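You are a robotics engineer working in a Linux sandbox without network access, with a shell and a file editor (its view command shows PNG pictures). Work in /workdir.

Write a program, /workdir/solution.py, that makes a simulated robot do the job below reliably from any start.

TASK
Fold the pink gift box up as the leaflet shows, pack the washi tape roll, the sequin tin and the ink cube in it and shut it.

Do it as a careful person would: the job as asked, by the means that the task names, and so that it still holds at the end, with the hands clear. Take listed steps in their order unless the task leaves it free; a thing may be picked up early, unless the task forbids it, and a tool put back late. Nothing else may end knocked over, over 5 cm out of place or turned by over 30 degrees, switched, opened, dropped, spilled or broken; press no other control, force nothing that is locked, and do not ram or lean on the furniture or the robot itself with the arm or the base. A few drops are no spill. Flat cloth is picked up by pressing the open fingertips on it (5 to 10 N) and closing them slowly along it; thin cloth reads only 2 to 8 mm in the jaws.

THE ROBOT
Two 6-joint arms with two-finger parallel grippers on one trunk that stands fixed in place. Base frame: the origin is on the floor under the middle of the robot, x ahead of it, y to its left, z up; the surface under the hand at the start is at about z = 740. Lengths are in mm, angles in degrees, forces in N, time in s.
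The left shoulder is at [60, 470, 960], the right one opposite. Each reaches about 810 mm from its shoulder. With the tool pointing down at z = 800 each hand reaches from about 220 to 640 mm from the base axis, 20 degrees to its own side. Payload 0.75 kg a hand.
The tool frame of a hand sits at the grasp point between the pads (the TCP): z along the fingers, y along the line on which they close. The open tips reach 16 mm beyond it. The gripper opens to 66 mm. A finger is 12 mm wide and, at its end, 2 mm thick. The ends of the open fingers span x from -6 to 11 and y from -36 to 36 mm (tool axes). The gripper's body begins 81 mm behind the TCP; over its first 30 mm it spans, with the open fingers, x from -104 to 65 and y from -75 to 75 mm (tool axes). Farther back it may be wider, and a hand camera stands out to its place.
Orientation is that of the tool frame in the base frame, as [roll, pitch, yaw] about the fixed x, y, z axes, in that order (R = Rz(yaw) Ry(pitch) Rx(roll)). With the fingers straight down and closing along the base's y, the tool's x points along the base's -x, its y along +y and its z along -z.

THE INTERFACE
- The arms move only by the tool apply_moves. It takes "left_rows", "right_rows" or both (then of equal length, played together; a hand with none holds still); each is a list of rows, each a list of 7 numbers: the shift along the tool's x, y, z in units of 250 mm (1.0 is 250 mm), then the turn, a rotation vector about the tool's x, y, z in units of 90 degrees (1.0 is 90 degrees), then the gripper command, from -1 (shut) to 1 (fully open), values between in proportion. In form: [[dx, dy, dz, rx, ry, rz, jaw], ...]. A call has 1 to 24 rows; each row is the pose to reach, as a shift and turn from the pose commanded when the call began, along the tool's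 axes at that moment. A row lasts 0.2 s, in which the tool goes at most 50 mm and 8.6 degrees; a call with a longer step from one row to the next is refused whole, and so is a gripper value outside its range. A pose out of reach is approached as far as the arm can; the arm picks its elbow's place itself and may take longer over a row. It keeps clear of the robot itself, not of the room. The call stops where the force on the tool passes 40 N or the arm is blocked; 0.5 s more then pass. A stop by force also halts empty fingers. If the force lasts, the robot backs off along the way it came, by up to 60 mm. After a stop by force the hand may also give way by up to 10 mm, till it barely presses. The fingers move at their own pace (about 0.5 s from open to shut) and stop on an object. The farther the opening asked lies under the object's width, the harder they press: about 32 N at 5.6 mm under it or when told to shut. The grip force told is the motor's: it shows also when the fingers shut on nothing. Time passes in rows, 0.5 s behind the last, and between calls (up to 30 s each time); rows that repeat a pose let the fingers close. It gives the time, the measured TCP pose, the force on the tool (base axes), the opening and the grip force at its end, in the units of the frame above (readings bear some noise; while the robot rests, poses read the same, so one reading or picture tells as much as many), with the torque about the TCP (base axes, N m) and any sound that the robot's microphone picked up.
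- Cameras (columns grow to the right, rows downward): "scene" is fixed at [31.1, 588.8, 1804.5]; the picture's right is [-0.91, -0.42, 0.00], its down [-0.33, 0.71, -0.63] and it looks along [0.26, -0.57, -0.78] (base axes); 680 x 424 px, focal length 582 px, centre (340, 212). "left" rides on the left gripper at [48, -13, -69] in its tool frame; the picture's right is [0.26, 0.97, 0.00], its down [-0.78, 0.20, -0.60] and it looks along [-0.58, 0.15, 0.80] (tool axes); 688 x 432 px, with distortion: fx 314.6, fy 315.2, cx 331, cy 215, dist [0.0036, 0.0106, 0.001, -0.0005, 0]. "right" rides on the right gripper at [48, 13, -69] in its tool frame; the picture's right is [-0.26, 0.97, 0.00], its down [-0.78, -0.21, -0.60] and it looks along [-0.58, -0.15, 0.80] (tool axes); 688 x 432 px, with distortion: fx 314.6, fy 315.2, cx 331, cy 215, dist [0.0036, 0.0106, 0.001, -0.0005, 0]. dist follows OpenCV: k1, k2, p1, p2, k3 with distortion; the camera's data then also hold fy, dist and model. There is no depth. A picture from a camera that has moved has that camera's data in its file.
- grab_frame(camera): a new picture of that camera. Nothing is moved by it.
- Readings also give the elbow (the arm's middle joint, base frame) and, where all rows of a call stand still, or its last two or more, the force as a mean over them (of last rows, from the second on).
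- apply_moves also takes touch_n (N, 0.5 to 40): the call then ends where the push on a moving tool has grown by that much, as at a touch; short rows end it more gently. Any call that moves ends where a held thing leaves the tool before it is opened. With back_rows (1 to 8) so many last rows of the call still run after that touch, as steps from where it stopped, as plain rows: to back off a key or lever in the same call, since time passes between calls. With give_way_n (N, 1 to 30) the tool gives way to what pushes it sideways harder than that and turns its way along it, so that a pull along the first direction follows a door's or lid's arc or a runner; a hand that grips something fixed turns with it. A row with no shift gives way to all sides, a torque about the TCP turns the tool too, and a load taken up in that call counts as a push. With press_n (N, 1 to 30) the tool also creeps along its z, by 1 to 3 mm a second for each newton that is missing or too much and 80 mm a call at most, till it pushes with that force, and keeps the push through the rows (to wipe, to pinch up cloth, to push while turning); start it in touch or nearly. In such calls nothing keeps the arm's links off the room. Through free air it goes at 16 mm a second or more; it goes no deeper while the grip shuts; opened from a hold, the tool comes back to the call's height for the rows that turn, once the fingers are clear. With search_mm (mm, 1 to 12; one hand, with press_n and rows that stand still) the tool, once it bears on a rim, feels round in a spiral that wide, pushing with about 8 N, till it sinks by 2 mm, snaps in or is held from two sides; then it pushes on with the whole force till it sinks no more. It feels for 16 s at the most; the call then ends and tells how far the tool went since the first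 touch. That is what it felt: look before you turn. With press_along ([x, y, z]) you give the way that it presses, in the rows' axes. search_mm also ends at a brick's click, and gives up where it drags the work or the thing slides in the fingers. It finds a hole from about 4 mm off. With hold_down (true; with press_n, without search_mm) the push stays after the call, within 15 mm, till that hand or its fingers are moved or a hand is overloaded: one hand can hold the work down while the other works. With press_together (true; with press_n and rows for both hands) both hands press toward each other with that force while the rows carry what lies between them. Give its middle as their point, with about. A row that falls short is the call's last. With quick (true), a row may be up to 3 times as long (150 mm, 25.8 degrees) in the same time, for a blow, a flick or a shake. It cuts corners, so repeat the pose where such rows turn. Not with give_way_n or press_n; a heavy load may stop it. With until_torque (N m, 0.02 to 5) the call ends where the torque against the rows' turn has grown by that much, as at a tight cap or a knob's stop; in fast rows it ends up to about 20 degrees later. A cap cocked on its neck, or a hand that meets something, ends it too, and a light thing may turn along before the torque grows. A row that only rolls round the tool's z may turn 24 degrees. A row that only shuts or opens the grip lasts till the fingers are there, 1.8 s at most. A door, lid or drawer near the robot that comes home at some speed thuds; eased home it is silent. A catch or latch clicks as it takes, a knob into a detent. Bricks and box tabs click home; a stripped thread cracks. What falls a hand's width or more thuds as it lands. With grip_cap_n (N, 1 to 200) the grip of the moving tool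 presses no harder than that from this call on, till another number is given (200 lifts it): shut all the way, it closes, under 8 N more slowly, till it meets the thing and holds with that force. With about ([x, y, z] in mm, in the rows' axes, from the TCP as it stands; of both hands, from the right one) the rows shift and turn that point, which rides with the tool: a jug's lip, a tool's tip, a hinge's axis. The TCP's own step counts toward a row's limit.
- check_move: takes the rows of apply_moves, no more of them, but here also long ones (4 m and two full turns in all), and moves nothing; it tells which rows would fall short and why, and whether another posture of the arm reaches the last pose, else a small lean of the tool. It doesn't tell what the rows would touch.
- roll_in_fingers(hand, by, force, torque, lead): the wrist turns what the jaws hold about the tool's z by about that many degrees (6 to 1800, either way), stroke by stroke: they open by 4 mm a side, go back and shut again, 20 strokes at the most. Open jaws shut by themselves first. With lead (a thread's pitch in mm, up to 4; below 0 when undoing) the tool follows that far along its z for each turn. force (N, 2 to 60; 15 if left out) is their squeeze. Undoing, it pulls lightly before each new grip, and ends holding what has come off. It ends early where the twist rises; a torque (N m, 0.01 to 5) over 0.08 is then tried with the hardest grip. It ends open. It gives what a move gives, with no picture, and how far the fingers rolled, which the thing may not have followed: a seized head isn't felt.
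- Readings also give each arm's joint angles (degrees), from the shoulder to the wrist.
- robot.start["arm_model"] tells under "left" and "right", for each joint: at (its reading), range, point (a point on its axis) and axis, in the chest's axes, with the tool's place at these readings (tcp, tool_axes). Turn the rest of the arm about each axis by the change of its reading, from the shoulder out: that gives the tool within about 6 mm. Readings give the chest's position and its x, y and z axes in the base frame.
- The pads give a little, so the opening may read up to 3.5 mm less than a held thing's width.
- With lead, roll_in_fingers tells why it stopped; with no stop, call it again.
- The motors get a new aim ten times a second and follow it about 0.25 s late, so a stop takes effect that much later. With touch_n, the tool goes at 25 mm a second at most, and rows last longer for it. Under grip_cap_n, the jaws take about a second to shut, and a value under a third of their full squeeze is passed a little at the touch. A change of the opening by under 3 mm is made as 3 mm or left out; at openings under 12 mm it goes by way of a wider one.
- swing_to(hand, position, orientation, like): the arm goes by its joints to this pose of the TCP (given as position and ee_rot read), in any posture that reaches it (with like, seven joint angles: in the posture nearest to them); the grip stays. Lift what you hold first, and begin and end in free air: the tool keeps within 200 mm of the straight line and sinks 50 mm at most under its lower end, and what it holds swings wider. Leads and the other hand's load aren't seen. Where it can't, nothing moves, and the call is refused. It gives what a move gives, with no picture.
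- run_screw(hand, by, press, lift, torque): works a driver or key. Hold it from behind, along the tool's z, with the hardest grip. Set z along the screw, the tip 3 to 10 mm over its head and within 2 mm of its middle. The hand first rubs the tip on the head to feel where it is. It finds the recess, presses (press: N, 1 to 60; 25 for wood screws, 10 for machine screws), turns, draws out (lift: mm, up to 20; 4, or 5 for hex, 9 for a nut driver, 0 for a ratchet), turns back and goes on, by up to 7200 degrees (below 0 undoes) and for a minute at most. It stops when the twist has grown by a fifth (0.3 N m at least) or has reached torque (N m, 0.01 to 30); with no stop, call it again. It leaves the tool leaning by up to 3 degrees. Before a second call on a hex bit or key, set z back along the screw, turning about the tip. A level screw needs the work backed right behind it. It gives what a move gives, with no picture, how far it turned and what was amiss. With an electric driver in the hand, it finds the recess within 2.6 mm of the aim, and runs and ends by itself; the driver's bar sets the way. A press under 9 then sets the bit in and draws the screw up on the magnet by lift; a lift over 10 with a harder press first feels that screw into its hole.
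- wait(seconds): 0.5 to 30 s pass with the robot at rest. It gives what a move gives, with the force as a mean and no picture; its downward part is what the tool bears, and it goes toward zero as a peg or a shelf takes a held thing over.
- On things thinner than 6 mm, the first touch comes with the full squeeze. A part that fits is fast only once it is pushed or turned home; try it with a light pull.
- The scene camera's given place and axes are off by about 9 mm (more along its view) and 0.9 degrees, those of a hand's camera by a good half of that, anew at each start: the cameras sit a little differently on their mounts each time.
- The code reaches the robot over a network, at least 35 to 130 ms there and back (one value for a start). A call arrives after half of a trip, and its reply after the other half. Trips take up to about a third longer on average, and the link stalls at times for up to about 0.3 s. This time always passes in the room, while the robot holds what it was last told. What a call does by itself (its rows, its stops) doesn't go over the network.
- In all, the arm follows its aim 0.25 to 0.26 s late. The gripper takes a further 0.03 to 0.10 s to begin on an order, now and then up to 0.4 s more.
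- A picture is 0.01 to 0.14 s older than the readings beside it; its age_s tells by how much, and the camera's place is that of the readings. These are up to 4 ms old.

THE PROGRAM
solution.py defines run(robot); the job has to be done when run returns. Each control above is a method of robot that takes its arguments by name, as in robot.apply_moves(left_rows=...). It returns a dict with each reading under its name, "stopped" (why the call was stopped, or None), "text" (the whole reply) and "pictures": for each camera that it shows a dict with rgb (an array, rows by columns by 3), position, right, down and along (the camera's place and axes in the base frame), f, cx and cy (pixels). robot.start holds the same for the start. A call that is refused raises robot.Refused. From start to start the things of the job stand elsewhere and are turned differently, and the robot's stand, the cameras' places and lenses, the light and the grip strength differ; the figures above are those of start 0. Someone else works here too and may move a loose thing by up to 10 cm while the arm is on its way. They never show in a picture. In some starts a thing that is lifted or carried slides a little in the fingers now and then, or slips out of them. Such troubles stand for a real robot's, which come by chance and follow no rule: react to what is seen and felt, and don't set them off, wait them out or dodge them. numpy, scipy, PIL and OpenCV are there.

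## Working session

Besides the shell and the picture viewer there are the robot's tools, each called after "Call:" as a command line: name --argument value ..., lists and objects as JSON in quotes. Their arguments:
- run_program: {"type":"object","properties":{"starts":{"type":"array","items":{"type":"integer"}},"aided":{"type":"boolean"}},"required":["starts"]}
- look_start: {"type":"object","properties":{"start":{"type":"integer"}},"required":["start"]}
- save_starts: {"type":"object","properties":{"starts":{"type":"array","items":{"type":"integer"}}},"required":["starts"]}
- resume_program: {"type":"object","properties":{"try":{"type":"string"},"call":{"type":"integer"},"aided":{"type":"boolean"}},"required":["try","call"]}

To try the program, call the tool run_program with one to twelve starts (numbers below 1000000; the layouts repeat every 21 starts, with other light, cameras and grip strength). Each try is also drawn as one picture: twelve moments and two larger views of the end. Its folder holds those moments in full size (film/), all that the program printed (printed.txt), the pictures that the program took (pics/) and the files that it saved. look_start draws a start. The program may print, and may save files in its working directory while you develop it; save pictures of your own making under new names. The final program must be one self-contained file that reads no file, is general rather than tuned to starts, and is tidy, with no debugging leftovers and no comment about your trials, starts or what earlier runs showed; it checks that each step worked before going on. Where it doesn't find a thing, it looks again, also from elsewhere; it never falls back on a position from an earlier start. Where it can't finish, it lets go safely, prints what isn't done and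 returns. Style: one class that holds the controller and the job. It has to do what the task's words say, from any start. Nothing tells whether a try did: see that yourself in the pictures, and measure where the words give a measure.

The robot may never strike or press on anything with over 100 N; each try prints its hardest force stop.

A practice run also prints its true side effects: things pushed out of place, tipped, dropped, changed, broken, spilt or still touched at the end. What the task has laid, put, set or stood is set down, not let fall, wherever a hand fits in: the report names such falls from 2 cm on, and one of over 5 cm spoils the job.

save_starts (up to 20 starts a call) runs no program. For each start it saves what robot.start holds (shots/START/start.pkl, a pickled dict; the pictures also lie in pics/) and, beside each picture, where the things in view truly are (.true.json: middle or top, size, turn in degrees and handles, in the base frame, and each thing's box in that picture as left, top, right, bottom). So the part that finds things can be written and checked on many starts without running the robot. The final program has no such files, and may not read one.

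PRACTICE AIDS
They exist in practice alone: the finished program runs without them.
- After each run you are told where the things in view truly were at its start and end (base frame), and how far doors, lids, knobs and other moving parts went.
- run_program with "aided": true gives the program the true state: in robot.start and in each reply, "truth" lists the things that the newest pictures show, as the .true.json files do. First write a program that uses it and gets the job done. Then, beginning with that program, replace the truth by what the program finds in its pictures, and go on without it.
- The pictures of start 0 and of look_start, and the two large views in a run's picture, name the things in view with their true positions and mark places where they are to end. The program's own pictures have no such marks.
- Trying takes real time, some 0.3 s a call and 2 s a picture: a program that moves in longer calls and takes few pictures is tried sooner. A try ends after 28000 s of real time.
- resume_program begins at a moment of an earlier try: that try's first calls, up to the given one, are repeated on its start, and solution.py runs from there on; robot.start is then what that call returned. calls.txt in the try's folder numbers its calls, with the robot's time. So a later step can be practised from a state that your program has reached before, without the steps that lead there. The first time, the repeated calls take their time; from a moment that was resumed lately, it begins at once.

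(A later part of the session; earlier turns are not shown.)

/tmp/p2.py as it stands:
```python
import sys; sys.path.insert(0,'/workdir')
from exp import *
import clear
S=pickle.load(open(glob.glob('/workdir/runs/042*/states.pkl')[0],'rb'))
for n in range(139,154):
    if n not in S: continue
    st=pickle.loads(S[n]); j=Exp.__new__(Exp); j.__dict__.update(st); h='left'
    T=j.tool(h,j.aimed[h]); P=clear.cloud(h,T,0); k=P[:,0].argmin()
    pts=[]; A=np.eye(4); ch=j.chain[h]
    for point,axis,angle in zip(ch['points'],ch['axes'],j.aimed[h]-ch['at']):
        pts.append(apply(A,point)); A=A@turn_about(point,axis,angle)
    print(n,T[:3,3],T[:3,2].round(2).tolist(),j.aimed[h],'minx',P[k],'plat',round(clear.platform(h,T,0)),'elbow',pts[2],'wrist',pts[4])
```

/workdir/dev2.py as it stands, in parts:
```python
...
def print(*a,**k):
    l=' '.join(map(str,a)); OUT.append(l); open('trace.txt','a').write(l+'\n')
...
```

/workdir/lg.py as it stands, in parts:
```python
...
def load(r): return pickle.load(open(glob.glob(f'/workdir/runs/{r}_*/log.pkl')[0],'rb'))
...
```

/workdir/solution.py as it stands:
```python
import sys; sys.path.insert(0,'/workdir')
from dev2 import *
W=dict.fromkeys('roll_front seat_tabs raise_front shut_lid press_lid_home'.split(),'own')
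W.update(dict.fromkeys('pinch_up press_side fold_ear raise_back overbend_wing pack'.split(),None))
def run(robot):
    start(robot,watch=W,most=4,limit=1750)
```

```bash
cd /workdir && sed -n 900,1200p p2.py
```

```text
            return [backed(T, 55), T, shifted(T, 150 * Z), shifted(L, 120 * Z), L]

        def penalty(way):
            towards_leaflet = max(place[0] + 38 * abs(sin(way[0])) - 595, 0)
            return (12 * way[1] + 2 * abs(way[0] - natural) + 20 * towards_leaflet
                    + 1500 * self.crowding(view, place, way[0]))

        natural = np.degrees(np.arctan2(place[1] + 470, place[0] - 60)) + 15
        turns = (place[2] - natural) % 90 - np.array([0, 90]) if thing.square else np.arange(-40, 61, 20)
        (heading, lean), posture = self.choose(
            "right", [(natural + turn, lean) for turn in turns for lean in (12, 20, 28, 36)], path_for, penalty)
        self.swing("right", posture, 66)
        near, inside = self.spot_thing(self.look("right"), name)
        if near is None or np.linalg.norm((near - place)[:2]) > 20:
            raise Failed(f"the {name} has moved")
        heading += (near[2] - place[2] + 45) % 90 - 45 if thing.square else 0
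        place = near
        T, L = shifted(grasp(heading, lean), CARD * inside * Z), laid(lean)
        self.move(right=[Stop(shifted(T, 26 * Z), jaw=min(thing.width + 20, 66))])
        self.settle("right", shifted(T, 26 * Z), 1.5)
        self.move(speed=60, right=[T])
        self.settle("right", T, 1.5)
        self.shut_on("right", T)
        if abs(self.opening("right") + 2 - thing.width) > 7:
            raise Failed(f"the {name} was missed")
        self.carrying = True
        self.move(right=[shifted(T, 45 * Z)])
        self.swing("right", self.posture("right", shifted(L, 60 * Z), L), 0)
        self.settle("right", shifted(L, 55 * Z), 1.5)
        if self.opening("right") < thing.width - 12:
            raise Failed(f"the {name} slipped from the fingers")
        self.move(speed=50, right=[shifted(L, 4 * Z), Stop(shifted(L, -Z), -3 * Z)])
        self.carrying, wide = False, self.opening("right") + 11
        self.move(speed=70, right=[Stop(L, jaw=wide - 8), Stop(L, jaw=wide), L, shifted(L, 70 * Z)])
        self.take_stock()

    def take_stock(self):
        """Look into the box for the things that stand in it."""
        view = self.look_at("right", apply(self.box, (0, 0, 10)), place_of(self.box)[2] + 70, 0, 250)
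        for name in THINGS:
            place, inside = self.spot_thing(view, name)
            if inside:
                self.packed[name] = apply(inv(self.box), np.r_[place[:2], TABLE_Z])[:2]

    # ------------------------------------------------------------ shutting

    def at_rim(self, y, z):
        return self.box @ finger_at(aim(-90, 45), (0, y, z))

    def pushing_lid(self, back, lid, clear=0.0):
        """The tool pose at which the shut fingers touch the lid's outside."""
        lean = np.interp(back + lid, (60, 120, 180), (55, 48, 40))
        reach = np.interp(back + lid, (60, 120, 150), (115, 95, 78))
        return self.touching("lid", {"back": back, "lid": lid}, self.box[:3, :3] @ aim(85, lean, 90),
                             (0, -116.6 - reach), clear)

    def astride_lid(self, lid, flap):
        """The tool pose with one finger on the lid and one on the outside of its flap."""
        angles = {"back": 90, "lid": lid, "flap": flap}
        P = self.panel("lid", angles)
        lower = apply(inv(P) @ self.panel("flap", angles), (0, -275.8, 0))
        span = np.array([0, np.sqrt(42 ** 2 - lower[2] ** 2), -lower[2]])
        return P @ finger_at(tool_axes(np.cross(X, span), span, -X), lower + span / 2)

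    def pressing_lid(self, lid):
        R = self.box[:3, :3] @ aim(-90, 8, -90)
        return finger_at(R, apply(self.panel("lid", {"back": 90, "lid": lid}), (0, -214, 0)),
                         -30 * np.sign(R[:, 1] @ self.box[:3, 1]))

    def behind_back(self, clear):
        return self.box @ finger_at(aim(90, 45), (0, -77 - clear, 33))

    def shut_lid(self):
        """Swing the lid over, bend its flap in above the rim and press the lid home."""
        back, lid, flap, inward = self.angles["back"], self.angles["lid"], self.angles["flap"], -self.box[:3, 1]
        rim, astride, behind = self.at_rim, self.astride_lid, self.behind_back
        self.approach("left", self.posture("left", rim(65, 110), rim(61, 52)), 0, rim(65, 58), 1)
        self.move(speed=40, left=[rim(65, 52), Stop(rim(65, 52), -12 * Z)])
        way = [self.pushing_lid(b, a) for b, a in ((back, lid), (60, 12), (78, 17), (90, 36), (90, 48), (90, 58))
               if b + a >= back + lid]
        first = self.pushing_lid(back, lid, 22)
        self.swing("right", self.posture("right", shifted(first, 30 * inward + 80 * Z), first, *way), 0,
                   shifted(first, 30 * inward), first)
        for T in way:
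            self.move(speed=60, right=[T])
        self.angles.update(back=90, lid=58)
        self.move(speed=60, left=[rim(65, 52), rim(70, 60), rim(110, 90)])
        self.approach("left", self.posture("left", backed(astride(58, flap), 40), astride(78, 105)), 42,
                      backed(astride(58, flap), 10))
        self.move(speed=50, left=[astride(58, flap), Stop(astride(66, flap), -Z)])
        self.angles.update(lid=66)
        self.move(right=[self.pushing_lid(90, 58, 20)])
        self.approach("right", self.posture("right", shifted(behind(25), 30 * Z), behind(0)), 60, behind(10))
        self.move(speed=40, right=[behind(0)])
        self.settle("right", behind(0), 1.5)
        self.move(speed=30, rest=2, left=[astride(68, 85), Stop(astride(70, 105), 2 * inward)])
        self.settle("left", astride(70, 105), 1.5)
        self.move(speed=30, rest=2, left=[Stop(astride(78, 102), 2 * inward - 2 * Z)])
        self.move(speed=50, left=[Stop(self.pressing_lid(78), -2 * Z, 60)])
        self.move(speed=40, rest=3, left=[Stop(self.pressing_lid(90), -5 * Z)], right=[behind(0), behind(4)])
        self.wait(5)
        self.move(speed=60, left=[self.pressing_lid(90), shifted(self.pressing_lid(90), 90 * Z)], right=[behind(50)])
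        self.angles.update(back=88, lid=90, flap=88)

    def press_lid_home(self):
        """Press the lid, with its flap tucked in, down level with the rim."""
        def at(z):
            return self.box @ finger_at(aim(-90, 20, 90), (0, 35, z))

        above = at(58 + 107 * sin(max(180 - self.angles["back"] - self.angles["lid"], 0)))
        self.approach("left", self.posture("left", backed(above, 40), at(46)), 0, above)
        self.move(speed=30, rest=2, left=[at(52), Stop(at(47), -3 * Z)])
        self.settle("left", at(46.5), 1)
        self.wait(4)
        self.move(speed=50, left=[at(50), at(110)])
        self.angles.update(back=88, lid=92)

    # ------------------------------------------------------------ the order of the work

    def is_at(self, place, *within):
        return (np.abs(place_of(self.box) - place) < within).all()

    def wall_steps(self):
        """The unfinished steps up to the locked front wall, as (title, creases it may move, action)."""
        def at(span, title, *step):
            move, (x, y, yaw) = f"move the box to {title}", place_of(self.box)
            there = span[0] < x < span[1] and abs(y - 48) < 15 and abs(yaw - 5) < 5
            if there or self.tries[move] > self.tries[title] + 1:
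                return title, *step
            return move, (), lambda: self.bring((np.clip(x, span[0] + 14, span[1] - 14), 48, 5))

        a, spans = self.angles, {"near": FOR_NEAR, "far": FOR_FAR}
        if not any(a[ear] > 45 for ear in EARS):
            for side in SIDES:
                title = f"lift the {side}"
                if a[side] < 17:
                    yield at(FOR_BOTH, title, [side], lambda: self.pinch_up(side, self.tries[title]))
            for side in reversed(SIDES):
                title, span = f"square the {side}", spans[side.split()[0]]
                if a[side] < 48:
                    yield at(span, f"stand the {side} up", [side], lambda: self.stand_side(side))
                if a[side] < 88.5 - self.tries[title]:
                    yield at(span, title, [side] + [ear for ear in EARS if PANELS[ear][0] == side],
                             lambda: self.press_side(side, min(155 + 3 * self.tries[title], 164)))
        if a["front"] < 60:
            for ear in EARS:
                title = f"fold the {ear} in"
                if a[ear] < 86 - 2 * self.tries[title] and a["front"] < 10:
                    yield at(spans[ear.split()[0]], title, [ear],
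                             lambda: self.fold_ear(ear, min(157 + 3 * self.tries[title], 163)))
            title = "lift the inner wall"
            if a["front"] < 10 and a["rim"] + a["inner"] < 13:
                yield at(FOR_ANY, title, ["rim"], lambda: self.pinch_up("rim", self.tries[title]))
            for side in SIDES:
                title = f"push the {side} upright"
                if a[side] < 88.5 - self.tries[title] and self.tries[title] < 3:
                    yield at(FOR_ANY, title, [side], lambda: self.press_side(side, 97))
        if a["front"] < 32:
            yield at(FOR_ANY, "raise the front wall", FRONT, self.raise_front)
        if a["front"] < 80 or a["rim"] + a["inner"] < 150:
            yield at(FOR_ANY, "roll the front wall over", FRONT, self.roll_front)
        yield "seat the tabs", FRONT, self.press_front_home

    def lid_steps(self):
        """The unfinished steps from the back wall to the shut lid."""
        def at(place, title, *step):
            if self.handle is None or not self.is_at(place, 10, 10, 4):
                return f"slide the box to {title}", LID, lambda: self.slide_to(place)
            return title, *step

        a = self.angles
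        if a["back"] + a["lid"] < 20:
            yield at((415, 60, 0), "raise the back wall", LID, self.raise_back)
        if a["back"] + a["lid"] < 70:
            for wing in WINGS:
                if a[wing] < 55:
                    yield at(FOR_WINGS, f"fold the {wing} in", [wing],
                             lambda: self.turn_leaf(wing, -205, 15, -Y, (55,), 122))
            for wing in WINGS:
                title = f"square the {wing}"
                if a[wing] < 86 - 2 * self.tries[title]:
                    yield at(FOR_WINGS, title, [wing],
                             lambda: self.overbend_wing(wing, min(158 + 3 * self.tries[title], 164)))
            if a["flap"] < 45:
                yield at(FOR_FLAP, "fold the flap in", [*LID, "flap"],
                         lambda: self.turn_leaf("flap", -10, 14, -X, range(10, 41, 10), 112, 12))
        if a["back"] + a["lid"] < 164:
            if not self.is_at(FOR_PACKING, 15, 15, 7):
                yield "slide the box to pack it", LID, lambda: self.slide_to(FOR_PACKING)
            if self.handle is not None:
                yield "let go of the box", LID, self.let_go_of_front
            for name in THINGS:
                if name not in self.packed:
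                    yield f"pack the {name}", (), lambda: self.pack(name)
            yield "shut the lid", [*LID, "flap"], self.shut_lid
        if not self.tries["press the lid home"] or a["back"] + a["lid"] < 178 - self.tries["press the lid home"]:
            yield "press the lid home", LID, self.press_lid_home

    def next_step(self):
        a = self.angles
        standing = a["front"] > 78 and a["rim"] + a["inner"] > 140
        self.locked |= standing and (self.clicks >= 2 or self.tries["seat the tabs"] >= 3)
        return next(self.lid_steps() if self.locked else self.wall_steps(), None)

    def take(self, title, creases, action):
        """Do one step, then look at what came of it."""
        try:
            action()
        except Failed as failure:
            print(f"Trying to {title}: {failure}.")
            self.back_off()
        self.tries[title] += 1
        self.observe(creases)

    def work(self):
        title = "find the box"
        try:
            if self.box is None:
                self.survey()
                self.observe()
            while step := self.next_step():
                title = step[0]
                if self.tries[title] >= 7:
                    raise Failed("it did not work in seven tries")
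                self.take(*step)
            print("The box is folded, packed and shut.")
        except Failed as failure:
            print(f"Not done: {title}, and the steps after it ({failure}).")
            self.back_off()
        for hand in HANDS:
            try:
                self.park(hand)
            except Failed as failure:
                print(f"The {hand} hand could not be parked ({failure}).")


def run(robot):
    GiftBoxJob(robot).work()
```

View /workdir/runs/081_start35/film.png

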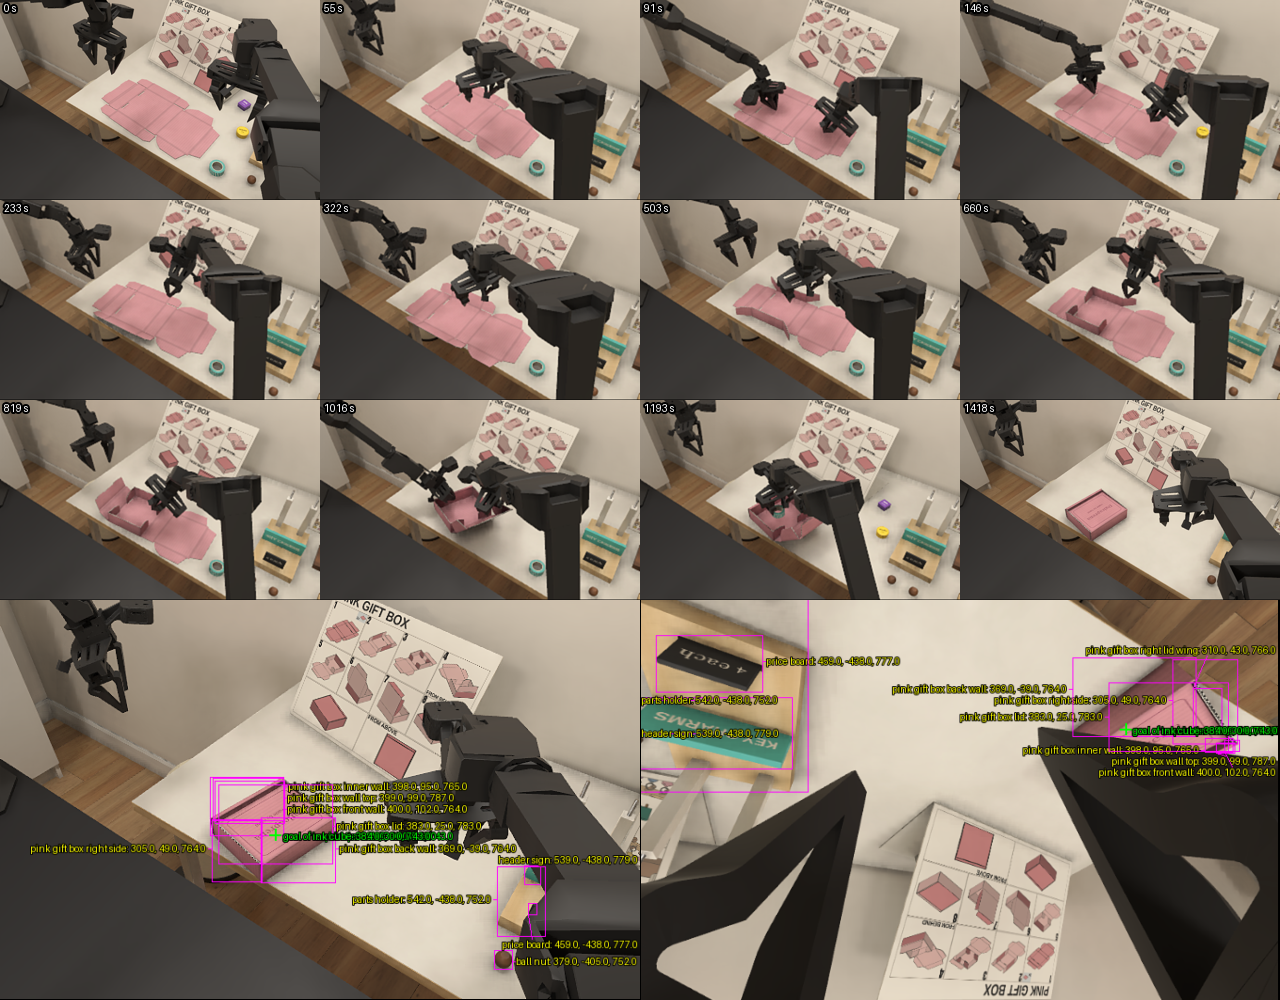

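```bash
cd /workdir && python - <<'E'
import pickle,glob
L=pickle.load(open('runs/081_start35/log.pkl','rb'))
for k,v in L[-1]['truth'].items(): print(k,{a:b for a,b in v.items() if a not in('name','box','n')})
for s in (27,31):
    C=pickle.load(open(f'runs/081_start{s}/calls.pkl','rb'))
    for i,c in enumerate(C):
        if c[4].get('stopped'): print(s,c[0],c[3],c[4]['stopped'],c[6], c[4]['left_contact_force'],c[4]['right_contact_force'])
E
ls runs/081_start35/film; cat runs/081_start35/printed.txt | tail -20 | cut -c1-300
```

```text
pink gift box {'centre': [385.0, 32.0, 741.0], 'size': [163.0, 143.0, 3.0], 'yaw': 168.0, 'tilt': 0, 'foot_top_z': [740.0, 743.0]}
washi tape roll {'centre': [356.0, 8.0, 753.0], 'size': [49.0, 49.0, 20.0], 'yaw': -85.0, 'tilt': 0, 'foot_top_z': [743.0, 763.0]}
pink gift box inside {'top': [384.0, 30.0, 743.0], 'size': [136.0, 106.0], 'yaw': 168.0}
sequin tin {'centre': [423.0, 40.0, 753.0], 'size': [42.0, 42.0, 20.0], 'yaw': -30.0, 'tilt': 0, 'foot_top_z': [743.0, 763.0]}
ink cube {'centre': [361.0, 70.0, 753.0], 'size': [35.0, 35.0, 20.0], 'yaw': -98.0, 'tilt': 0, 'foot_top_z': [743.0, 763.0]}
ball nut {'centre': [379.0, -405.0, 752.0], 'size': [26.0, 26.0, 23.0], 'yaw': -90.0, 'tilt': 0, 'foot_top_z': [740.0, 763.0]}
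price board {'centre': [459.0, -438.0, 777.0], 'size': [60.0, 5.0, 48.0], 'yaw': -90.0, 'tilt': 0, 'foot_top_z': [753.0, 801.0]}
pink gift box right side {'centre': [305.0, 49.0, 764.0], 'moves': 'turns', 'axis': [0.21, 0.98, 0.0], 'pivot': [305.0, 50.0, 741.0], 'now': 91.2, 'shut_open': [90.0, 0.0]}
pink gift box lid flap {'centre': [397.0, 91.0, 762.0], 'handles': [[398.0, 91.0, 751.0]], 'moves': 'turns', 'axis': [-0.98, 0.21, 0.0], 'pivot': [397.0, 90.0, 780.0], 'now': 84.2, 'shut_open': [90.0, 0.0]}
pink gift box right back ear {'centre': [316.0, -23.0, 763.0], 'handles': [[334.0, -27.0, 759.0]], 'moves': 'turns', 'axis': [0.02, 0.0, 1.0], 'pivot': [291.0, -17.0, 765.0], 'now': 89.4, 'shut_open': [90.0, 0.0]}
pink gift box right front ear {'centre': [348.0, 110.0, 763.0], 'handles': [[370.0, 106.0, 759.0]], 'moves': 'turns', 'axis': [-0.02, 0.0, -1.0], 'pivot': [320.0, 116.0, 765.0], 'now': 89.6, 'shut_open': [90.0, 0.0]}
header sign {'centre': [539.0, -438.0, 779.0], 'size': [124.0, 10.0, 60.0], 'yaw': -90.0, 'tilt': 0, 'foot_top_z': [749.0, 809.0]}
pink gift box right lid wing {'centre': [310.0, 43.0, 766.0], 'handles': [[313.0, 53.0, 754.0]], 'moves': 'turns', 'axis': [-0.21, -0.98, 0.05], 'pivot': [308.0, 42.0, 783.0], 'now': 94.9, 'shut_open': [90.0, 0.0]}
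pink gift box lid {'centre': [383.0, 25.0, 783.0], 'moves': 'turns', 'axis': [-0.98, 0.21, 0.0], 'pivot': [369.0, -40.0, 786.0], 'now': 95.4, 'shut_open': [90.0, 0.0]}
pink gift box back wall {'centre': [369.0, -39.0, 764.0], 'moves': 'turns', 'axis': [-0.98, 0.21, 0.0], 'pivot': [369.0, -38.0, 741.0], 'now': 87.4, 'shut_open': [90.0, 0.0]}
pink gift box left lid wing {'centre': [456.0, 11.0, 766.0], 'handles': [[456.0, 21.0, 754.0]], 'moves': 'turns', 'axis': [0.21, 0.98, -0.05], 'pivot': [458.0, 9.0, 783.0], 'now': 98.7, 'shut_open': [90.0, 0.0]}
pink gift box front wall {'centre': [400.0, 102.0, 764.0], 'moves': 'turns', 'axis': [0.98, -0.21, 0.0], 'pivot': [400.0, 102.0, 741.0], 'now': 89.4, 'shut_open': [90.0, 0.0]}
pink gift box wall top {'centre': [399.0, 99.0, 787.0], 'moves': 'turns', 'axis': [0.98, -0.21, 0.0], 'pivot': [400.0, 103.0, 786.0], 'now': 85.9, 'shut_open': [90.0, 0.0]}
pink gift box inner wall {'centre': [398.0, 95.0, 765.0], 'handles': [[398.0, 95.0, 751.0]], 'moves': 'turns', 'axis': [0.98, -0.21, 0.0], 'pivot': [399.0, 96.0, 787.0], 'now': 93.2, 'shut_open': [90.0, 0.0]}
pink gift box left side {'centre': [464.0, 15.0, 764.0], 'moves': 'turns', 'axis': [-0.21, -0.98, 0.0], 'pivot': [464.0, 15.0, 741.0], 'now': 90.3, 'shut_open': [90.0, 0.0]}
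pink gift box left front ear {'centre': [451.0, 88.0, 764.0], 'handles': [[429.0, 92.0, 755.0]], 'moves': 'turns', 'axis': [-0.01, 0.0, 1.0], 'pivot': [479.0, 81.0, 765.0], 'now': 89.6, 'shut_open': [90.0, 0.0]}
pink gift box left back ear {'centre': [425.0, -47.0, 764.0], 'handles': [[406.0, -43.0, 755.0]], 'moves': 'turns', 'axis': [0.01, 0.0, -1.0], 'pivot': [449.0, -52.0, 765.0], 'now': 89.4, 'shut_open': [90.0, 0.0]}
parts holder {'centre': [542.0, -438.0, 752.0], 'size': [128.0, 205.0, 24.0], 'yaw': -90.0, 'tilt': 0, 'foot_top_z': [740.0, 764.0]}
stand post {'centre': [624.0, -403.0, 835.0], 'size': [18.0, 18.0, 174.0], 'yaw': -90.0, 'tilt': 0, 'foot_top_z': [747.0, 922.0]}
charm peg {'centre': [443.0, -596.0, 758.0], 'size': [14.0, 14.0, 60.0], 'yaw': -90.0, 'tilt': 90, 'foot_top_z': [750.0, 767.0]}
leaflet {'centre': [756.0, -2.0, 873.0], 'size': [420.0, 193.0, 265.0], 'yaw': -100.0, 'tilt': 0, 'foot_top_z': [740.0, 1005.0]}
27 35 73.8 stopped in row 3 (right hand): the force on the tool passed its limit at 40 N (the readings are from after the stop); the commanded pose is now the measured one [('<lambda>', 1648), ('bring', 1096), ('move', 800)] [-4.8, 3.8, 1.6] [4.6, 3.5, 0.7]
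31 110 213.1 stopped in row 6 (left hand): the force on the tool passed its limit at 40 N (the readings are from after the stop); the commanded pose is now the measured one [('<lambda>', 1655), ('pinch_up', 1145), ('move', 800)] [0.8, 0.0, -0.1] [-1.4, -1.0, -1.4]
31 304 621.3 stopped in row 2 (left hand): the held thing left the tool; the commanded pose is now the measured one [('<lambda>', 1668), ('fold_ear', 1253), ('settle', 831), ('move', 800)] [-0.3, -0.6, -1.1] [-2.8, -4.0, 3.9]
00_0s.png
01_55s.png
02_91s.png
03_146s.png
04_233s.png
05_322s.png
06_503s.png
07_660s.png
08_819s.png
09_1016s.png
10_1193s.png
11_1418s.png
real 2411s cpu 82s ['#726 t1411 press the lid home (from 710): [389  32 -13]  RIM90(86) BW87(87) LID97(95) FLAP63(84) nBE95(89)', 'The box is folded, packed and shut.']
```

```bash
cd /workdir && cp solution.py wrapper.py && cp main.py solution.py
```

```text
(no output)
```

Call:
run_program --starts '[20,21,26,34,36,37,38,39,40,41,47,55]'

```text
start 20: the program ran to its end; ended at 1315 s after 647 calls; force stops 1, the hardest at 41 N; side effects: none; picture: runs/082_start20/film.png
truly, at the start (base frame, mm): pink gift box middle [379.0, 4.0, 741.0], turned -159.0 degrees; washi tape roll middle [325.0, -297.0, 750.0], turned -96.0 degrees; pink gift box inside top [380.0, 3.0, 743.0], turned -159.0 degrees; sequin tin middle [434.0, -357.0, 750.0], turned -90.0 degrees; ink cube middle [563.0, -288.0, 750.0], turned -114.0 degrees; pink gift box front wall middle [346.0, 92.0, 741.0], turned to -0.0 degrees (shut 90.0, open 0.0); pink gift box right side middle [282.0, -33.0, 741.0], turned to 0.0 degrees (shut 90.0, open 0.0); pink gift box wall top middle [336.0, 117.0, 741.0], turned to -0.0 degrees (shut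 90.0, open 0.0); pink gift box back wall middle [413.0, -84.0, 741.0], turned to -0.0 degrees (shut 90.0, open 0.0); pink gift box right front ear middle [247.0, 58.0, 741.0], turned to -0.0 degrees (shut 90.0, open 0.0); pink gift box left side middle [476.0, 41.0, 741.0], turned to 0.0 degrees (shut 90.0, open 0.0); pink gift box inner wall middle [327.0, 140.0, 741.0], turned to 0.0 degrees (shut 90.0, open 0.0); pink gift box right back ear middle [315.0, -120.0, 741.0], turned to 0.0 degrees (shut 90.0, open 0.0); pink gift box left front ear middle [442.0, 132.0, 741.0], turned to -0.0 degrees (shut 90.0, open 0.0); pink gift box left back ear middle [509.0, -47.0, 741.0], turned to 0.0 degrees (shut 90.0, open 0.0); pink gift box right lid wing middle [357.0, -203.0, 741.0], turned to 0.0 degrees (shut 90.0, open 0.0)
truly, at the end (base frame, mm): pink gift box middle [390.0, 43.0, 741.0], turned 168.0 degrees; pink gift box inside top [390.0, 41.0, 743.0], turned 168.0 degrees; pink gift box wall top middle [404.0, 110.0, 787.0], turned to 85.8 degrees (shut 90.0, open 0.0); ball nut middle [329.0, -455.0, 752.0], turned -90.0 degrees; pink gift box front wall middle [405.0, 113.0, 764.0], turned to 89.4 degrees (shut 90.0, open 0.0); pink gift box inner wall middle [404.0, 106.0, 765.0], turned to 93.2 degrees (shut 90.0, open 0.0); pink gift box lid flap middle [403.0, 102.0, 764.0], turned to 85.1 degrees (shut 90.0, open 0.0); price board middle [409.0, -487.0, 777.0], turned -90.0 degrees; pink gift box right side middle [311.0, 60.0, 764.0], turned to 91.4 degrees (shut 90.0, open 0.0); pink gift box right lid wing middle [315.0, 54.0, 767.0], turned to 94.6 degrees (shut 90.0, open 0.0); header sign middle [489.0, -487.0, 779.0], turned -90.0 degrees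; pink gift box lid middle [388.0, 36.0, 784.0], turned to 94.6 degrees (shut 90.0, open 0.0); ball nut middle [329.0, -519.0, 752.0], turned -90.0 degrees; stand post middle [574.0, -452.0, 835.0], turned -90.0 degrees; pink gift box back wall middle [375.0, -28.0, 764.0], turned to 87.4 degrees (shut 90.0, open 0.0); parts holder middle [492.0, -487.0, 752.0], turned -90.0 degrees
truly, parts that move: pink gift box front wall turns from 90 (shut) to 0 (open) degrees: -0 at the start, -1.3 to 91 on the way, 89.4 at the end; pink gift box right side turns from 90 (shut) to 0 (open) degrees: 0 at the start, 0 to 157 on the way, 91.4 at the end; pink gift box wall top turns from 90 (shut) to 0 (open) degrees: -0 at the start, -0 to 98.2 on the way, 85.8 at the end; pink gift box back wall turns from 90 (shut) to 0 (open) degrees: -0 at the start, -0.8 to 90.7 on the way, 87.4 at the end; pink gift box right front ear turns from 90 (shut) to 0 (open) degrees: -0 at the start, -58.7 to 158.5 on the way, 89.6 at the end; pink gift box left side turns from 90 (shut) to 0 (open) degrees: 0 at the start, 0 to 158.3 on the way, 91 at the end; pink gift box inner wall turns from 90 (shut) to 0 (open) degrees: 0 at the start, 0 to 109.4 on the way, 93.2 at the end; pink gift box right back ear turns from 90 (shut) to 0 (open) degrees: 0 at the start, -66.6 to 161.4 on the way, 89.4 at the end
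Trying to shut the lid: stopped in row 3 (left hand): the force on the tool passed its limit at 41 N (the readings are from after the stop); the commanded pose is now the measured one.
The box is folded, packed and shut.

start 21: the program ran to its end; ended at 1451 s after 741 calls; force stops 0; side effects: none; picture: runs/082_start21/film.png
truly, at the start (base frame, mm): pink gift box middle [348.0, 64.0, 741.0], turned 175.0 degrees; washi tape roll middle [341.0, -284.0, 750.0], turned -90.0 degrees; pink gift box inside top [348.0, 62.0, 743.0], turned 175.0 degrees; sequin tin middle [431.0, -362.0, 750.0], turned -90.0 degrees; ink cube middle [516.0, -337.0, 750.0], turned -66.0 degrees; pink gift box right side middle [245.0, 73.0, 741.0], turned to -0.0 degrees (shut 90.0, open 0.0); stand post middle [574.0, -452.0, 835.0], turned -90.0 degrees; pink gift box right back ear middle [236.0, -20.0, 741.0], turned to 0.0 degrees (shut 90.0, open 0.0); pink gift box back wall middle [340.0, -30.0, 741.0], turned to -0.0 degrees (shut 90.0, open 0.0); header sign middle [489.0, -487.0, 779.0], turned -90.0 degrees; price board middle [409.0, -487.0, 777.0], turned -90.0 degrees; pink gift box right front ear middle [253.0, 170.0, 741.0], turned to -0.0 degrees (shut 90.0, open 0.0); pink gift box front wall middle [357.0, 158.0, 741.0], turned to -0.0 degrees (shut 90.0, open 0.0); stand post middle [574.0, -522.0, 835.0], turned -90.0 degrees; pink gift box wall top middle [359.0, 184.0, 741.0], turned to -0.0 degrees (shut 90.0, open 0.0); pink gift box lid middle [332.0, -118.0, 741.0], turned to -0.0 degrees (shut 90.0, open 0.0)
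truly, at the end (base frame, mm): pink gift box middle [395.0, 37.0, 741.0], turned 168.0 degrees; pink gift box inside top [394.0, 35.0, 743.0], turned 168.0 degrees; pink gift box wall top middle [409.0, 104.0, 787.0], turned to 87.0 degrees (shut 90.0, open 0.0); ball nut middle [329.0, -455.0, 752.0], turned -90.0 degrees; pink gift box front wall middle [410.0, 107.0, 764.0], turned to 89.4 degrees (shut 90.0, open 0.0); pink gift box inner wall middle [408.0, 100.0, 765.0], turned to 92.1 degrees (shut 90.0, open 0.0); price board middle [409.0, -487.0, 777.0], turned -90.0 degrees; pink gift box lid flap middle [407.0, 96.0, 762.0], turned to 84.2 degrees (shut 90.0, open 0.0); pink gift box right side middle [315.0, 54.0, 764.0], turned to 90.3 degrees (shut 90.0, open 0.0); pink gift box right lid wing middle [320.0, 48.0, 766.0], turned to 96.5 degrees (shut 90.0, open 0.0); header sign middle [489.0, -487.0, 779.0], turned -90.0 degrees; ball nut middle [329.0, -519.0, 752.0], turned -90.0 degrees; pink gift box lid middle [393.0, 30.0, 783.0], turned to 95.4 degrees (shut 90.0, open 0.0); stand post middle [574.0, -452.0, 835.0], turned -90.0 degrees; pink gift box back wall middle [379.0, -34.0, 764.0], turned to 87.4 degrees (shut 90.0, open 0.0); parts holder middle [492.0, -487.0, 752.0], turned -90.0 degrees
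truly, parts that move: pink gift box right side turns from 90 (shut) to 0 (open) degrees: -0 at the start, -0 to 157.3 on the way, 90.3 at the end; pink gift box right back ear turns from 90 (shut) to 0 (open) degrees: 0 at the start, -67.3 to 157.8 on the way, 89.4 at the end; pink gift box back wall turns from 90 (shut) to 0 (open) degrees: -0 at the start, -0.9 to 90.7 on the way, 87.4 at the end; pink gift box right front ear turns from 90 (shut) to 0 (open) degrees: -0 at the start, -59.9 to 158 on the way, 89.6 at the end; pink gift box front wall turns from 90 (shut) to 0 (open) degrees: -0 at the start, -1.3 to 91 on the way, 89.4 at the end; pink gift box wall top turns from 90 (shut) to 0 (open) degrees: -0 at the start, -0 to 97.9 on the way, 87 at the end; pink gift box lid turns from 90 (shut) to 0 (open) degrees: -0 at the start, -0.2 to 95.4 on the way, 95.4 at the end; pink gift box lid flap turns from 90 (shut) to 0 (open) degrees: 0 at the start, -12.3 to 113.6 on the way, 84.2 at the end
Trying to lift the near side: the edge slipped from the fingers.
Trying to lift the far side: the edge slipped from the fingers.
Trying to lift the far side: the edge slipped from the fingers.
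The box is folded, packed and shut.

start 26: the program ran to its end; ended at 1421 s after 703 calls; force stops 0; side effects: none; picture: runs/082_start26/film.png
truly, at the start (base frame, mm): pink gift box middle [474.0, 34.0, 741.0], turned 155.0 degrees; washi tape roll middle [469.0, -280.0, 750.0], turned -101.0 degrees; pink gift box inside top [473.0, 33.0, 743.0], turned 155.0 degrees; sequin tin middle [380.0, -301.0, 750.0], turned -111.0 degrees; ink cube middle [592.0, -332.0, 750.0], turned -100.0 degrees; price board middle [459.0, -537.0, 777.0], turned -90.0 degrees; pink gift box lid flap middle [359.0, -208.0, 741.0], turned to 0.0 degrees (shut 90.0, open 0.0); ball nut middle [379.0, -505.0, 752.0], turned -90.0 degrees; pink gift box right side middle [379.0, 79.0, 741.0], turned to 0.0 degrees (shut 90.0, open 0.0); stand post middle [624.0, -502.0, 835.0], turned -90.0 degrees; pink gift box right back ear middle [340.0, -6.0, 741.0], turned to 0.0 degrees (shut 90.0, open 0.0); header sign middle [539.0, -537.0, 779.0], turned -90.0 degrees; pink gift box left lid wing middle [479.0, -174.0, 741.0], turned to 0.0 degrees (shut 90.0, open 0.0); parts holder middle [542.0, -537.0, 752.0], turned -90.0 degrees; pink gift box back wall middle [433.0, -51.0, 741.0], turned to -0.0 degrees (shut 90.0, open 0.0); pink gift box right front ear middle [421.0, 166.0, 741.0], turned to -0.0 degrees (shut 90.0, open 0.0)
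truly, at the end (base frame, mm): pink gift box middle [395.0, 44.0, 741.0], turned 168.0 degrees; pink gift box inside top [395.0, 42.0, 743.0], turned 168.0 degrees; pink gift box wall top middle [409.0, 111.0, 787.0], turned to 87.4 degrees (shut 90.0, open 0.0); pink gift box front wall middle [410.0, 114.0, 764.0], turned to 89.4 degrees (shut 90.0, open 0.0); pink gift box inner wall middle [408.0, 107.0, 765.0], turned to 91.6 degrees (shut 90.0, open 0.0); pink gift box lid flap middle [407.0, 103.0, 762.0], turned to 84.2 degrees (shut 90.0, open 0.0); pink gift box right side middle [316.0, 60.0, 764.0], turned to 90.9 degrees (shut 90.0, open 0.0); pink gift box right lid wing middle [320.0, 54.0, 766.0], turned to 95.9 degrees (shut 90.0, open 0.0); ball nut middle [379.0, -505.0, 752.0], turned -90.0 degrees; pink gift box lid middle [394.0, 37.0, 783.0], turned to 95.4 degrees (shut 90.0, open 0.0); pink gift box back wall middle [381.0, -27.0, 764.0], turned to 87.4 degrees (shut 90.0, open 0.0); pink gift box right back ear middle [327.0, -12.0, 763.0], turned to 89.4 degrees (shut 90.0, open 0.0); price board middle [459.0, -537.0, 777.0], turned -90.0 degrees; ball nut middle [379.0, -569.0, 752.0], turned -90.0 degrees; pink gift box left lid wing middle [468.0, 23.0, 766.0], turned to 95.3 degrees (shut 90.0, open 0.0); pink gift box left side middle [475.0, 27.0, 764.0], turned to 91.2 degrees (shut 90.0, open 0.0)
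truly, parts that move: pink gift box lid flap turns from 90 (shut) to 0 (open) degrees: 0 at the start, -13.2 to 108.1 on the way, 84.2 at the end; pink gift box right side turns from 90 (shut) to 0 (open) degrees: 0 at the start, 0 to 156.7 on the way, 90.9 at the end; pink gift box right back ear turns from 90 (shut) to 0 (open) degrees: 0 at the start, -65.6 to 162.2 on the way, 89.4 at the end; pink gift box left lid wing turns from 90 (shut) to 0 (open) degrees: 0 at the start, -0.5 to 162.4 on the way, 95.3 at the end; pink gift box back wall turns from 90 (shut) to 0 (open) degrees: -0 at the start, -0.7 to 90.7 on the way, 87.4 at the end; pink gift box right front ear turns from 90 (shut) to 0 (open) degrees: -0 at the start, -59.3 to 161.1 on the way, 89.6 at the end; pink gift box lid turns from 90 (shut) to 0 (open) degrees: 0 at the start, -0.3 to 95.4 on the way, 95.4 at the end; pink gift box right lid wing turns from 90 (shut) to 0 (open) degrees: 0 at the start, -0.5 to 163.5 on the way, 95.9 at the end
Trying to lift the far side: the edge slipped from the fingers.
The box is folded, packed and shut.

start 34: the program ran to its end; ended at 1381 s after 672 calls; force stops 0; side effects: none; picture: runs/082_start34/film.png
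truly, at the start (base frame, mm): pink gift box middle [448.0, 29.0, 741.0], turned 174.0 degrees; washi tape roll middle [319.0, -336.0, 750.0], turned -54.0 degrees; pink gift box inside top [448.0, 27.0, 743.0], turned 174.0 degrees; sequin tin middle [412.0, -323.0, 750.0], turned -83.0 degrees; ink cube middle [514.0, -377.0, 750.0], turned -109.0 degrees; pink gift box right back ear middle [335.0, -54.0, 741.0], turned to 0.0 degrees (shut 90.0, open 0.0); pink gift box right side middle [344.0, 39.0, 741.0], turned to 0.0 degrees (shut 90.0, open 0.0); ball nut middle [329.0, -455.0, 752.0], turned -90.0 degrees; pink gift box right lid wing middle [335.0, -147.0, 741.0], turned to 0.0 degrees (shut 90.0, open 0.0); price board middle [409.0, -487.0, 777.0], turned -90.0 degrees; pink gift box back wall middle [438.0, -65.0, 741.0], turned to -0.0 degrees (shut 90.0, open 0.0); pink gift box right front ear middle [354.0, 135.0, 741.0], turned to -0.0 degrees (shut 90.0, open 0.0); ball nut middle [329.0, -519.0, 752.0], turned -90.0 degrees; pink gift box lid middle [429.0, -154.0, 741.0], turned to 0.0 degrees (shut 90.0, open 0.0); header sign middle [489.0, -487.0, 779.0], turned -90.0 degrees; pink gift box front wall middle [458.0, 122.0, 741.0], turned to -0.0 degrees (shut 90.0, open 0.0)
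truly, at the end (base frame, mm): pink gift box middle [397.0, 42.0, 741.0], turned 168.0 degrees; pink gift box inside top [396.0, 40.0, 743.0], turned 168.0 degrees; pink gift box wall top middle [411.0, 109.0, 786.0], turned to 92.2 degrees (shut 90.0, open 0.0); ball nut middle [329.0, -455.0, 752.0], turned -90.0 degrees; pink gift box front wall middle [411.0, 112.0, 764.0], turned to 89.4 degrees (shut 90.0, open 0.0); pink gift box inner wall middle [410.0, 105.0, 764.0], turned to 86.9 degrees (shut 90.0, open 0.0); price board middle [409.0, -487.0, 777.0], turned -90.0 degrees; pink gift box lid flap middle [409.0, 101.0, 762.0], turned to 84.2 degrees (shut 90.0, open 0.0); pink gift box right side middle [317.0, 59.0, 764.0], turned to 90.3 degrees (shut 90.0, open 0.0); pink gift box right lid wing middle [322.0, 53.0, 766.0], turned to 95.5 degrees (shut 90.0, open 0.0); header sign middle [489.0, -487.0, 779.0], turned -90.0 degrees; ball nut middle [329.0, -519.0, 752.0], turned -90.0 degrees; pink gift box lid middle [395.0, 35.0, 783.0], turned to 95.3 degrees (shut 90.0, open 0.0); stand post middle [574.0, -452.0, 835.0], turned -90.0 degrees; pink gift box back wall middle [382.0, -29.0, 764.0], turned to 87.4 degrees (shut 90.0, open 0.0); parts holder middle [491.0, -487.0, 752.0], turned -90.0 degrees
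truly, parts that move: pink gift box right back ear turns from 90 (shut) to 0 (open) degrees: 0 at the start, -61.4 to 161.3 on the way, 89.4 at the end; pink gift box right side turns from 90 (shut) to 0 (open) degrees: 0 at the start, 0 to 155.4 on the way, 90.3 at the end; pink gift box right lid wing turns from 90 (shut) to 0 (open) degrees: 0 at the start, -0.8 to 162.7 on the way, 95.5 at the end; pink gift box back wall turns from 90 (shut) to 0 (open) degrees: -0 at the start, -0.9 to 90.7 on the way, 87.4 at the end; pink gift box right front ear turns from 90 (shut) to 0 (open) degrees: -0 at the start, -55.2 to 163.2 on the way, 89.6 at the end; pink gift box lid turns from 90 (shut) to 0 (open) degrees: 0 at the start, -0.3 to 95.3 on the way, 95.3 at the end; pink gift box front wall turns from 90 (shut) to 0 (open) degrees: -0 at the start, -0.3 to 91.4 on the way, 89.4 at the end; pink gift box lid flap turns from 90 (shut) to 0 (open) degrees: 0 at the start, -13.1 to 108.2 on the way, 84.2 at the end
The box is folded, packed and shut.

start 36: the program ran to its end; ended at 1353 s after 657 calls; force stops 0; side effects: none; picture: runs/082_start36/film.png
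truly, at the start (base frame, mm): pink gift box middle [462.0, 56.0, 741.0], turned -180.0 degrees; washi tape roll middle [394.0, -350.0, 750.0], turned -88.0 degrees; pink gift box inside top [462.0, 54.0, 743.0], turned -180.0 degrees; sequin tin middle [530.0, -359.0, 750.0], turned -53.0 degrees; ink cube middle [456.0, -278.0, 750.0], turned -109.0 degrees; pink gift box right side middle [358.0, 55.0, 741.0], turned to 0.0 degrees (shut 90.0, open 0.0); pink gift box right back ear middle [358.0, -38.0, 741.0], turned to 0.0 degrees (shut 90.0, open 0.0); pink gift box back wall middle [462.0, -39.0, 741.0], turned to -0.0 degrees (shut 90.0, open 0.0); pink gift box right front ear middle [358.0, 152.0, 741.0], turned to -0.0 degrees (shut 90.0, open 0.0); pink gift box right lid wing middle [368.0, -131.0, 741.0], turned to 0.0 degrees (shut 90.0, open 0.0); pink gift box lid middle [462.0, -128.0, 741.0], turned to 0.0 degrees (shut 90.0, open 0.0); pink gift box front wall middle [462.0, 150.0, 741.0], turned to -0.0 degrees (shut 90.0, open 0.0); pink gift box wall top middle [462.0, 176.0, 741.0], turned to -0.0 degrees (shut 90.0, open 0.0); price board middle [459.0, -487.0, 777.0], turned -90.0 degrees; stand post middle [624.0, -452.0, 835.0], turned -90.0 degrees; pink gift box inner wall middle [461.0, 201.0, 741.0], turned to 0.0 degrees (shut 90.0, open 0.0)
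truly, at the end (base frame, mm): pink gift box middle [394.0, 37.0, 741.0], turned 167.0 degrees; pink gift box inside top [394.0, 36.0, 743.0], turned 167.0 degrees; pink gift box wall top middle [409.0, 104.0, 787.0], turned to 85.2 degrees (shut 90.0, open 0.0); ball nut middle [379.0, -455.0, 752.0], turned -90.0 degrees; pink gift box front wall middle [410.0, 107.0, 764.0], turned to 89.4 degrees (shut 90.0, open 0.0); pink gift box inner wall middle [408.0, 100.0, 765.0], turned to 93.9 degrees (shut 90.0, open 0.0); pink gift box lid flap middle [407.0, 96.0, 762.0], turned to 84.1 degrees (shut 90.0, open 0.0); price board middle [459.0, -487.0, 777.0], turned -90.0 degrees; pink gift box right side middle [315.0, 55.0, 764.0], turned to 91.3 degrees (shut 90.0, open 0.0); pink gift box right lid wing middle [319.0, 49.0, 766.0], turned to 95.3 degrees (shut 90.0, open 0.0); ball nut middle [379.0, -519.0, 752.0], turned -90.0 degrees; pink gift box lid middle [393.0, 30.0, 783.0], turned to 95.4 degrees (shut 90.0, open 0.0); pink gift box back wall middle [378.0, -34.0, 764.0], turned to 87.4 degrees (shut 90.0, open 0.0); pink gift box right back ear middle [325.0, -18.0, 763.0], turned to 89.4 degrees (shut 90.0, open 0.0); header sign middle [539.0, -487.0, 779.0], turned -90.0 degrees; parts holder middle [542.0, -487.0, 752.0], turned -90.0 degrees
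truly, parts that move: pink gift box right side turns from 90 (shut) to 0 (open) degrees: 0 at the start, 0 to 157.1 on the way, 91.3 at the end; pink gift box right back ear turns from 90 (shut) to 0 (open) degrees: 0 at the start, -67.2 to 159.7 on the way, 89.4 at the end; pink gift box back wall turns from 90 (shut) to 0 (open) degrees: -0 at the start, -0.8 to 90.7 on the way, 87.4 at the end; pink gift box right front ear turns from 90 (shut) to 0 (open) degrees: -0 at the start, -58.9 to 158.3 on the way, 89.6 at the end; pink gift box right lid wing turns from 90 (shut) to 0 (open) degrees: 0 at the start, 0 to 162.6 on the way, 95.3 at the end; pink gift box lid turns from 90 (shut) to 0 (open) degrees: 0 at the start, -0.2 to 95.5 on the way, 95.4 at the end; pink gift box front wall turns from 90 (shut) to 0 (open) degrees: -0 at the start, -1.1 to 91 on the way, 89.4 at the end; pink gift box wall top turns from 90 (shut) to 0 (open) degrees: -0 at the start, -0 to 97.9 on the way, 85.2 at the end
The box is folded, packed and shut.

start 37: the program ran to its end; ended at 1571 s after 773 calls; force stops 2, the hardest at 40 N; side effects: none; picture: runs/082_start37/film.png
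truly, at the start (base frame, mm): pink gift box middle [406.0, 41.0, 741.0], turned -179.0 degrees; washi tape roll middle [349.0, -305.0, 750.0], turned -110.0 degrees; pink gift box inside top [406.0, 39.0, 743.0], turned -179.0 degrees; sequin tin middle [474.0, -301.0, 750.0], turned -55.0 degrees; ink cube middle [422.0, -376.0, 750.0], turned -82.0 degrees; stand post middle [574.0, -452.0, 835.0], turned -90.0 degrees; pink gift box right side middle [302.0, 39.0, 741.0], turned to 0.0 degrees (shut 90.0, open 0.0); pink gift box right back ear middle [303.0, -54.0, 741.0], turned to 0.0 degrees (shut 90.0, open 0.0); pink gift box back wall middle [407.0, -53.0, 741.0], turned to -0.0 degrees (shut 90.0, open 0.0); header sign middle [489.0, -487.0, 779.0], turned -90.0 degrees; pink gift box right front ear middle [301.0, 136.0, 741.0], turned to -0.0 degrees (shut 90.0, open 0.0); pink gift box front wall middle [405.0, 135.0, 741.0], turned to -0.0 degrees (shut 90.0, open 0.0); stand post middle [574.0, -522.0, 835.0], turned -90.0 degrees; price board middle [409.0, -487.0, 777.0], turned -90.0 degrees; pink gift box wall top middle [404.0, 161.0, 741.0], turned to -0.0 degrees (shut 90.0, open 0.0); pink gift box left side middle [510.0, 42.0, 741.0], turned to 0.0 degrees (shut 90.0, open 0.0)
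truly, at the end (base frame, mm): pink gift box middle [394.0, 25.0, 741.0], turned 169.0 degrees; washi tape roll middle [364.0, 1.0, 753.0], turned -77.0 degrees; pink gift box inside top [394.0, 23.0, 743.0], turned 169.0 degrees; sequin tin middle [474.0, -301.0, 750.0], turned -55.0 degrees; ink cube middle [422.0, -376.0, 750.0], turned -82.0 degrees; pink gift box lid flap middle [354.0, -181.0, 866.0], turned to 62.4 degrees (shut 90.0, open 0.0); pink gift box lid middle [363.0, -134.0, 807.0], turned to 7.7 degrees (shut 90.0, open 0.0); pink gift box right lid wing middle [291.0, -111.0, 822.0], turned to 95.3 degrees (shut 90.0, open 0.0); pink gift box left lid wing middle [439.0, -140.0, 822.0], turned to 94.8 degrees (shut 90.0, open 0.0); pink gift box wall top middle [407.0, 92.0, 787.0], turned to 83.1 degrees (shut 90.0, open 0.0); price board middle [409.0, -487.0, 777.0], turned -90.0 degrees; pink gift box front wall middle [408.0, 96.0, 764.0], turned to 89.4 degrees (shut 90.0, open 0.0); pink gift box inner wall middle [406.0, 89.0, 765.0], turned to 95.9 degrees (shut 90.0, open 0.0); header sign middle [489.0, -487.0, 779.0], turned -90.0 degrees; pink gift box back wall middle [377.0, -64.0, 753.0], turned to 31.3 degrees (shut 90.0, open 0.0); stand post middle [574.0, -452.0, 835.0], turned -90.0 degrees
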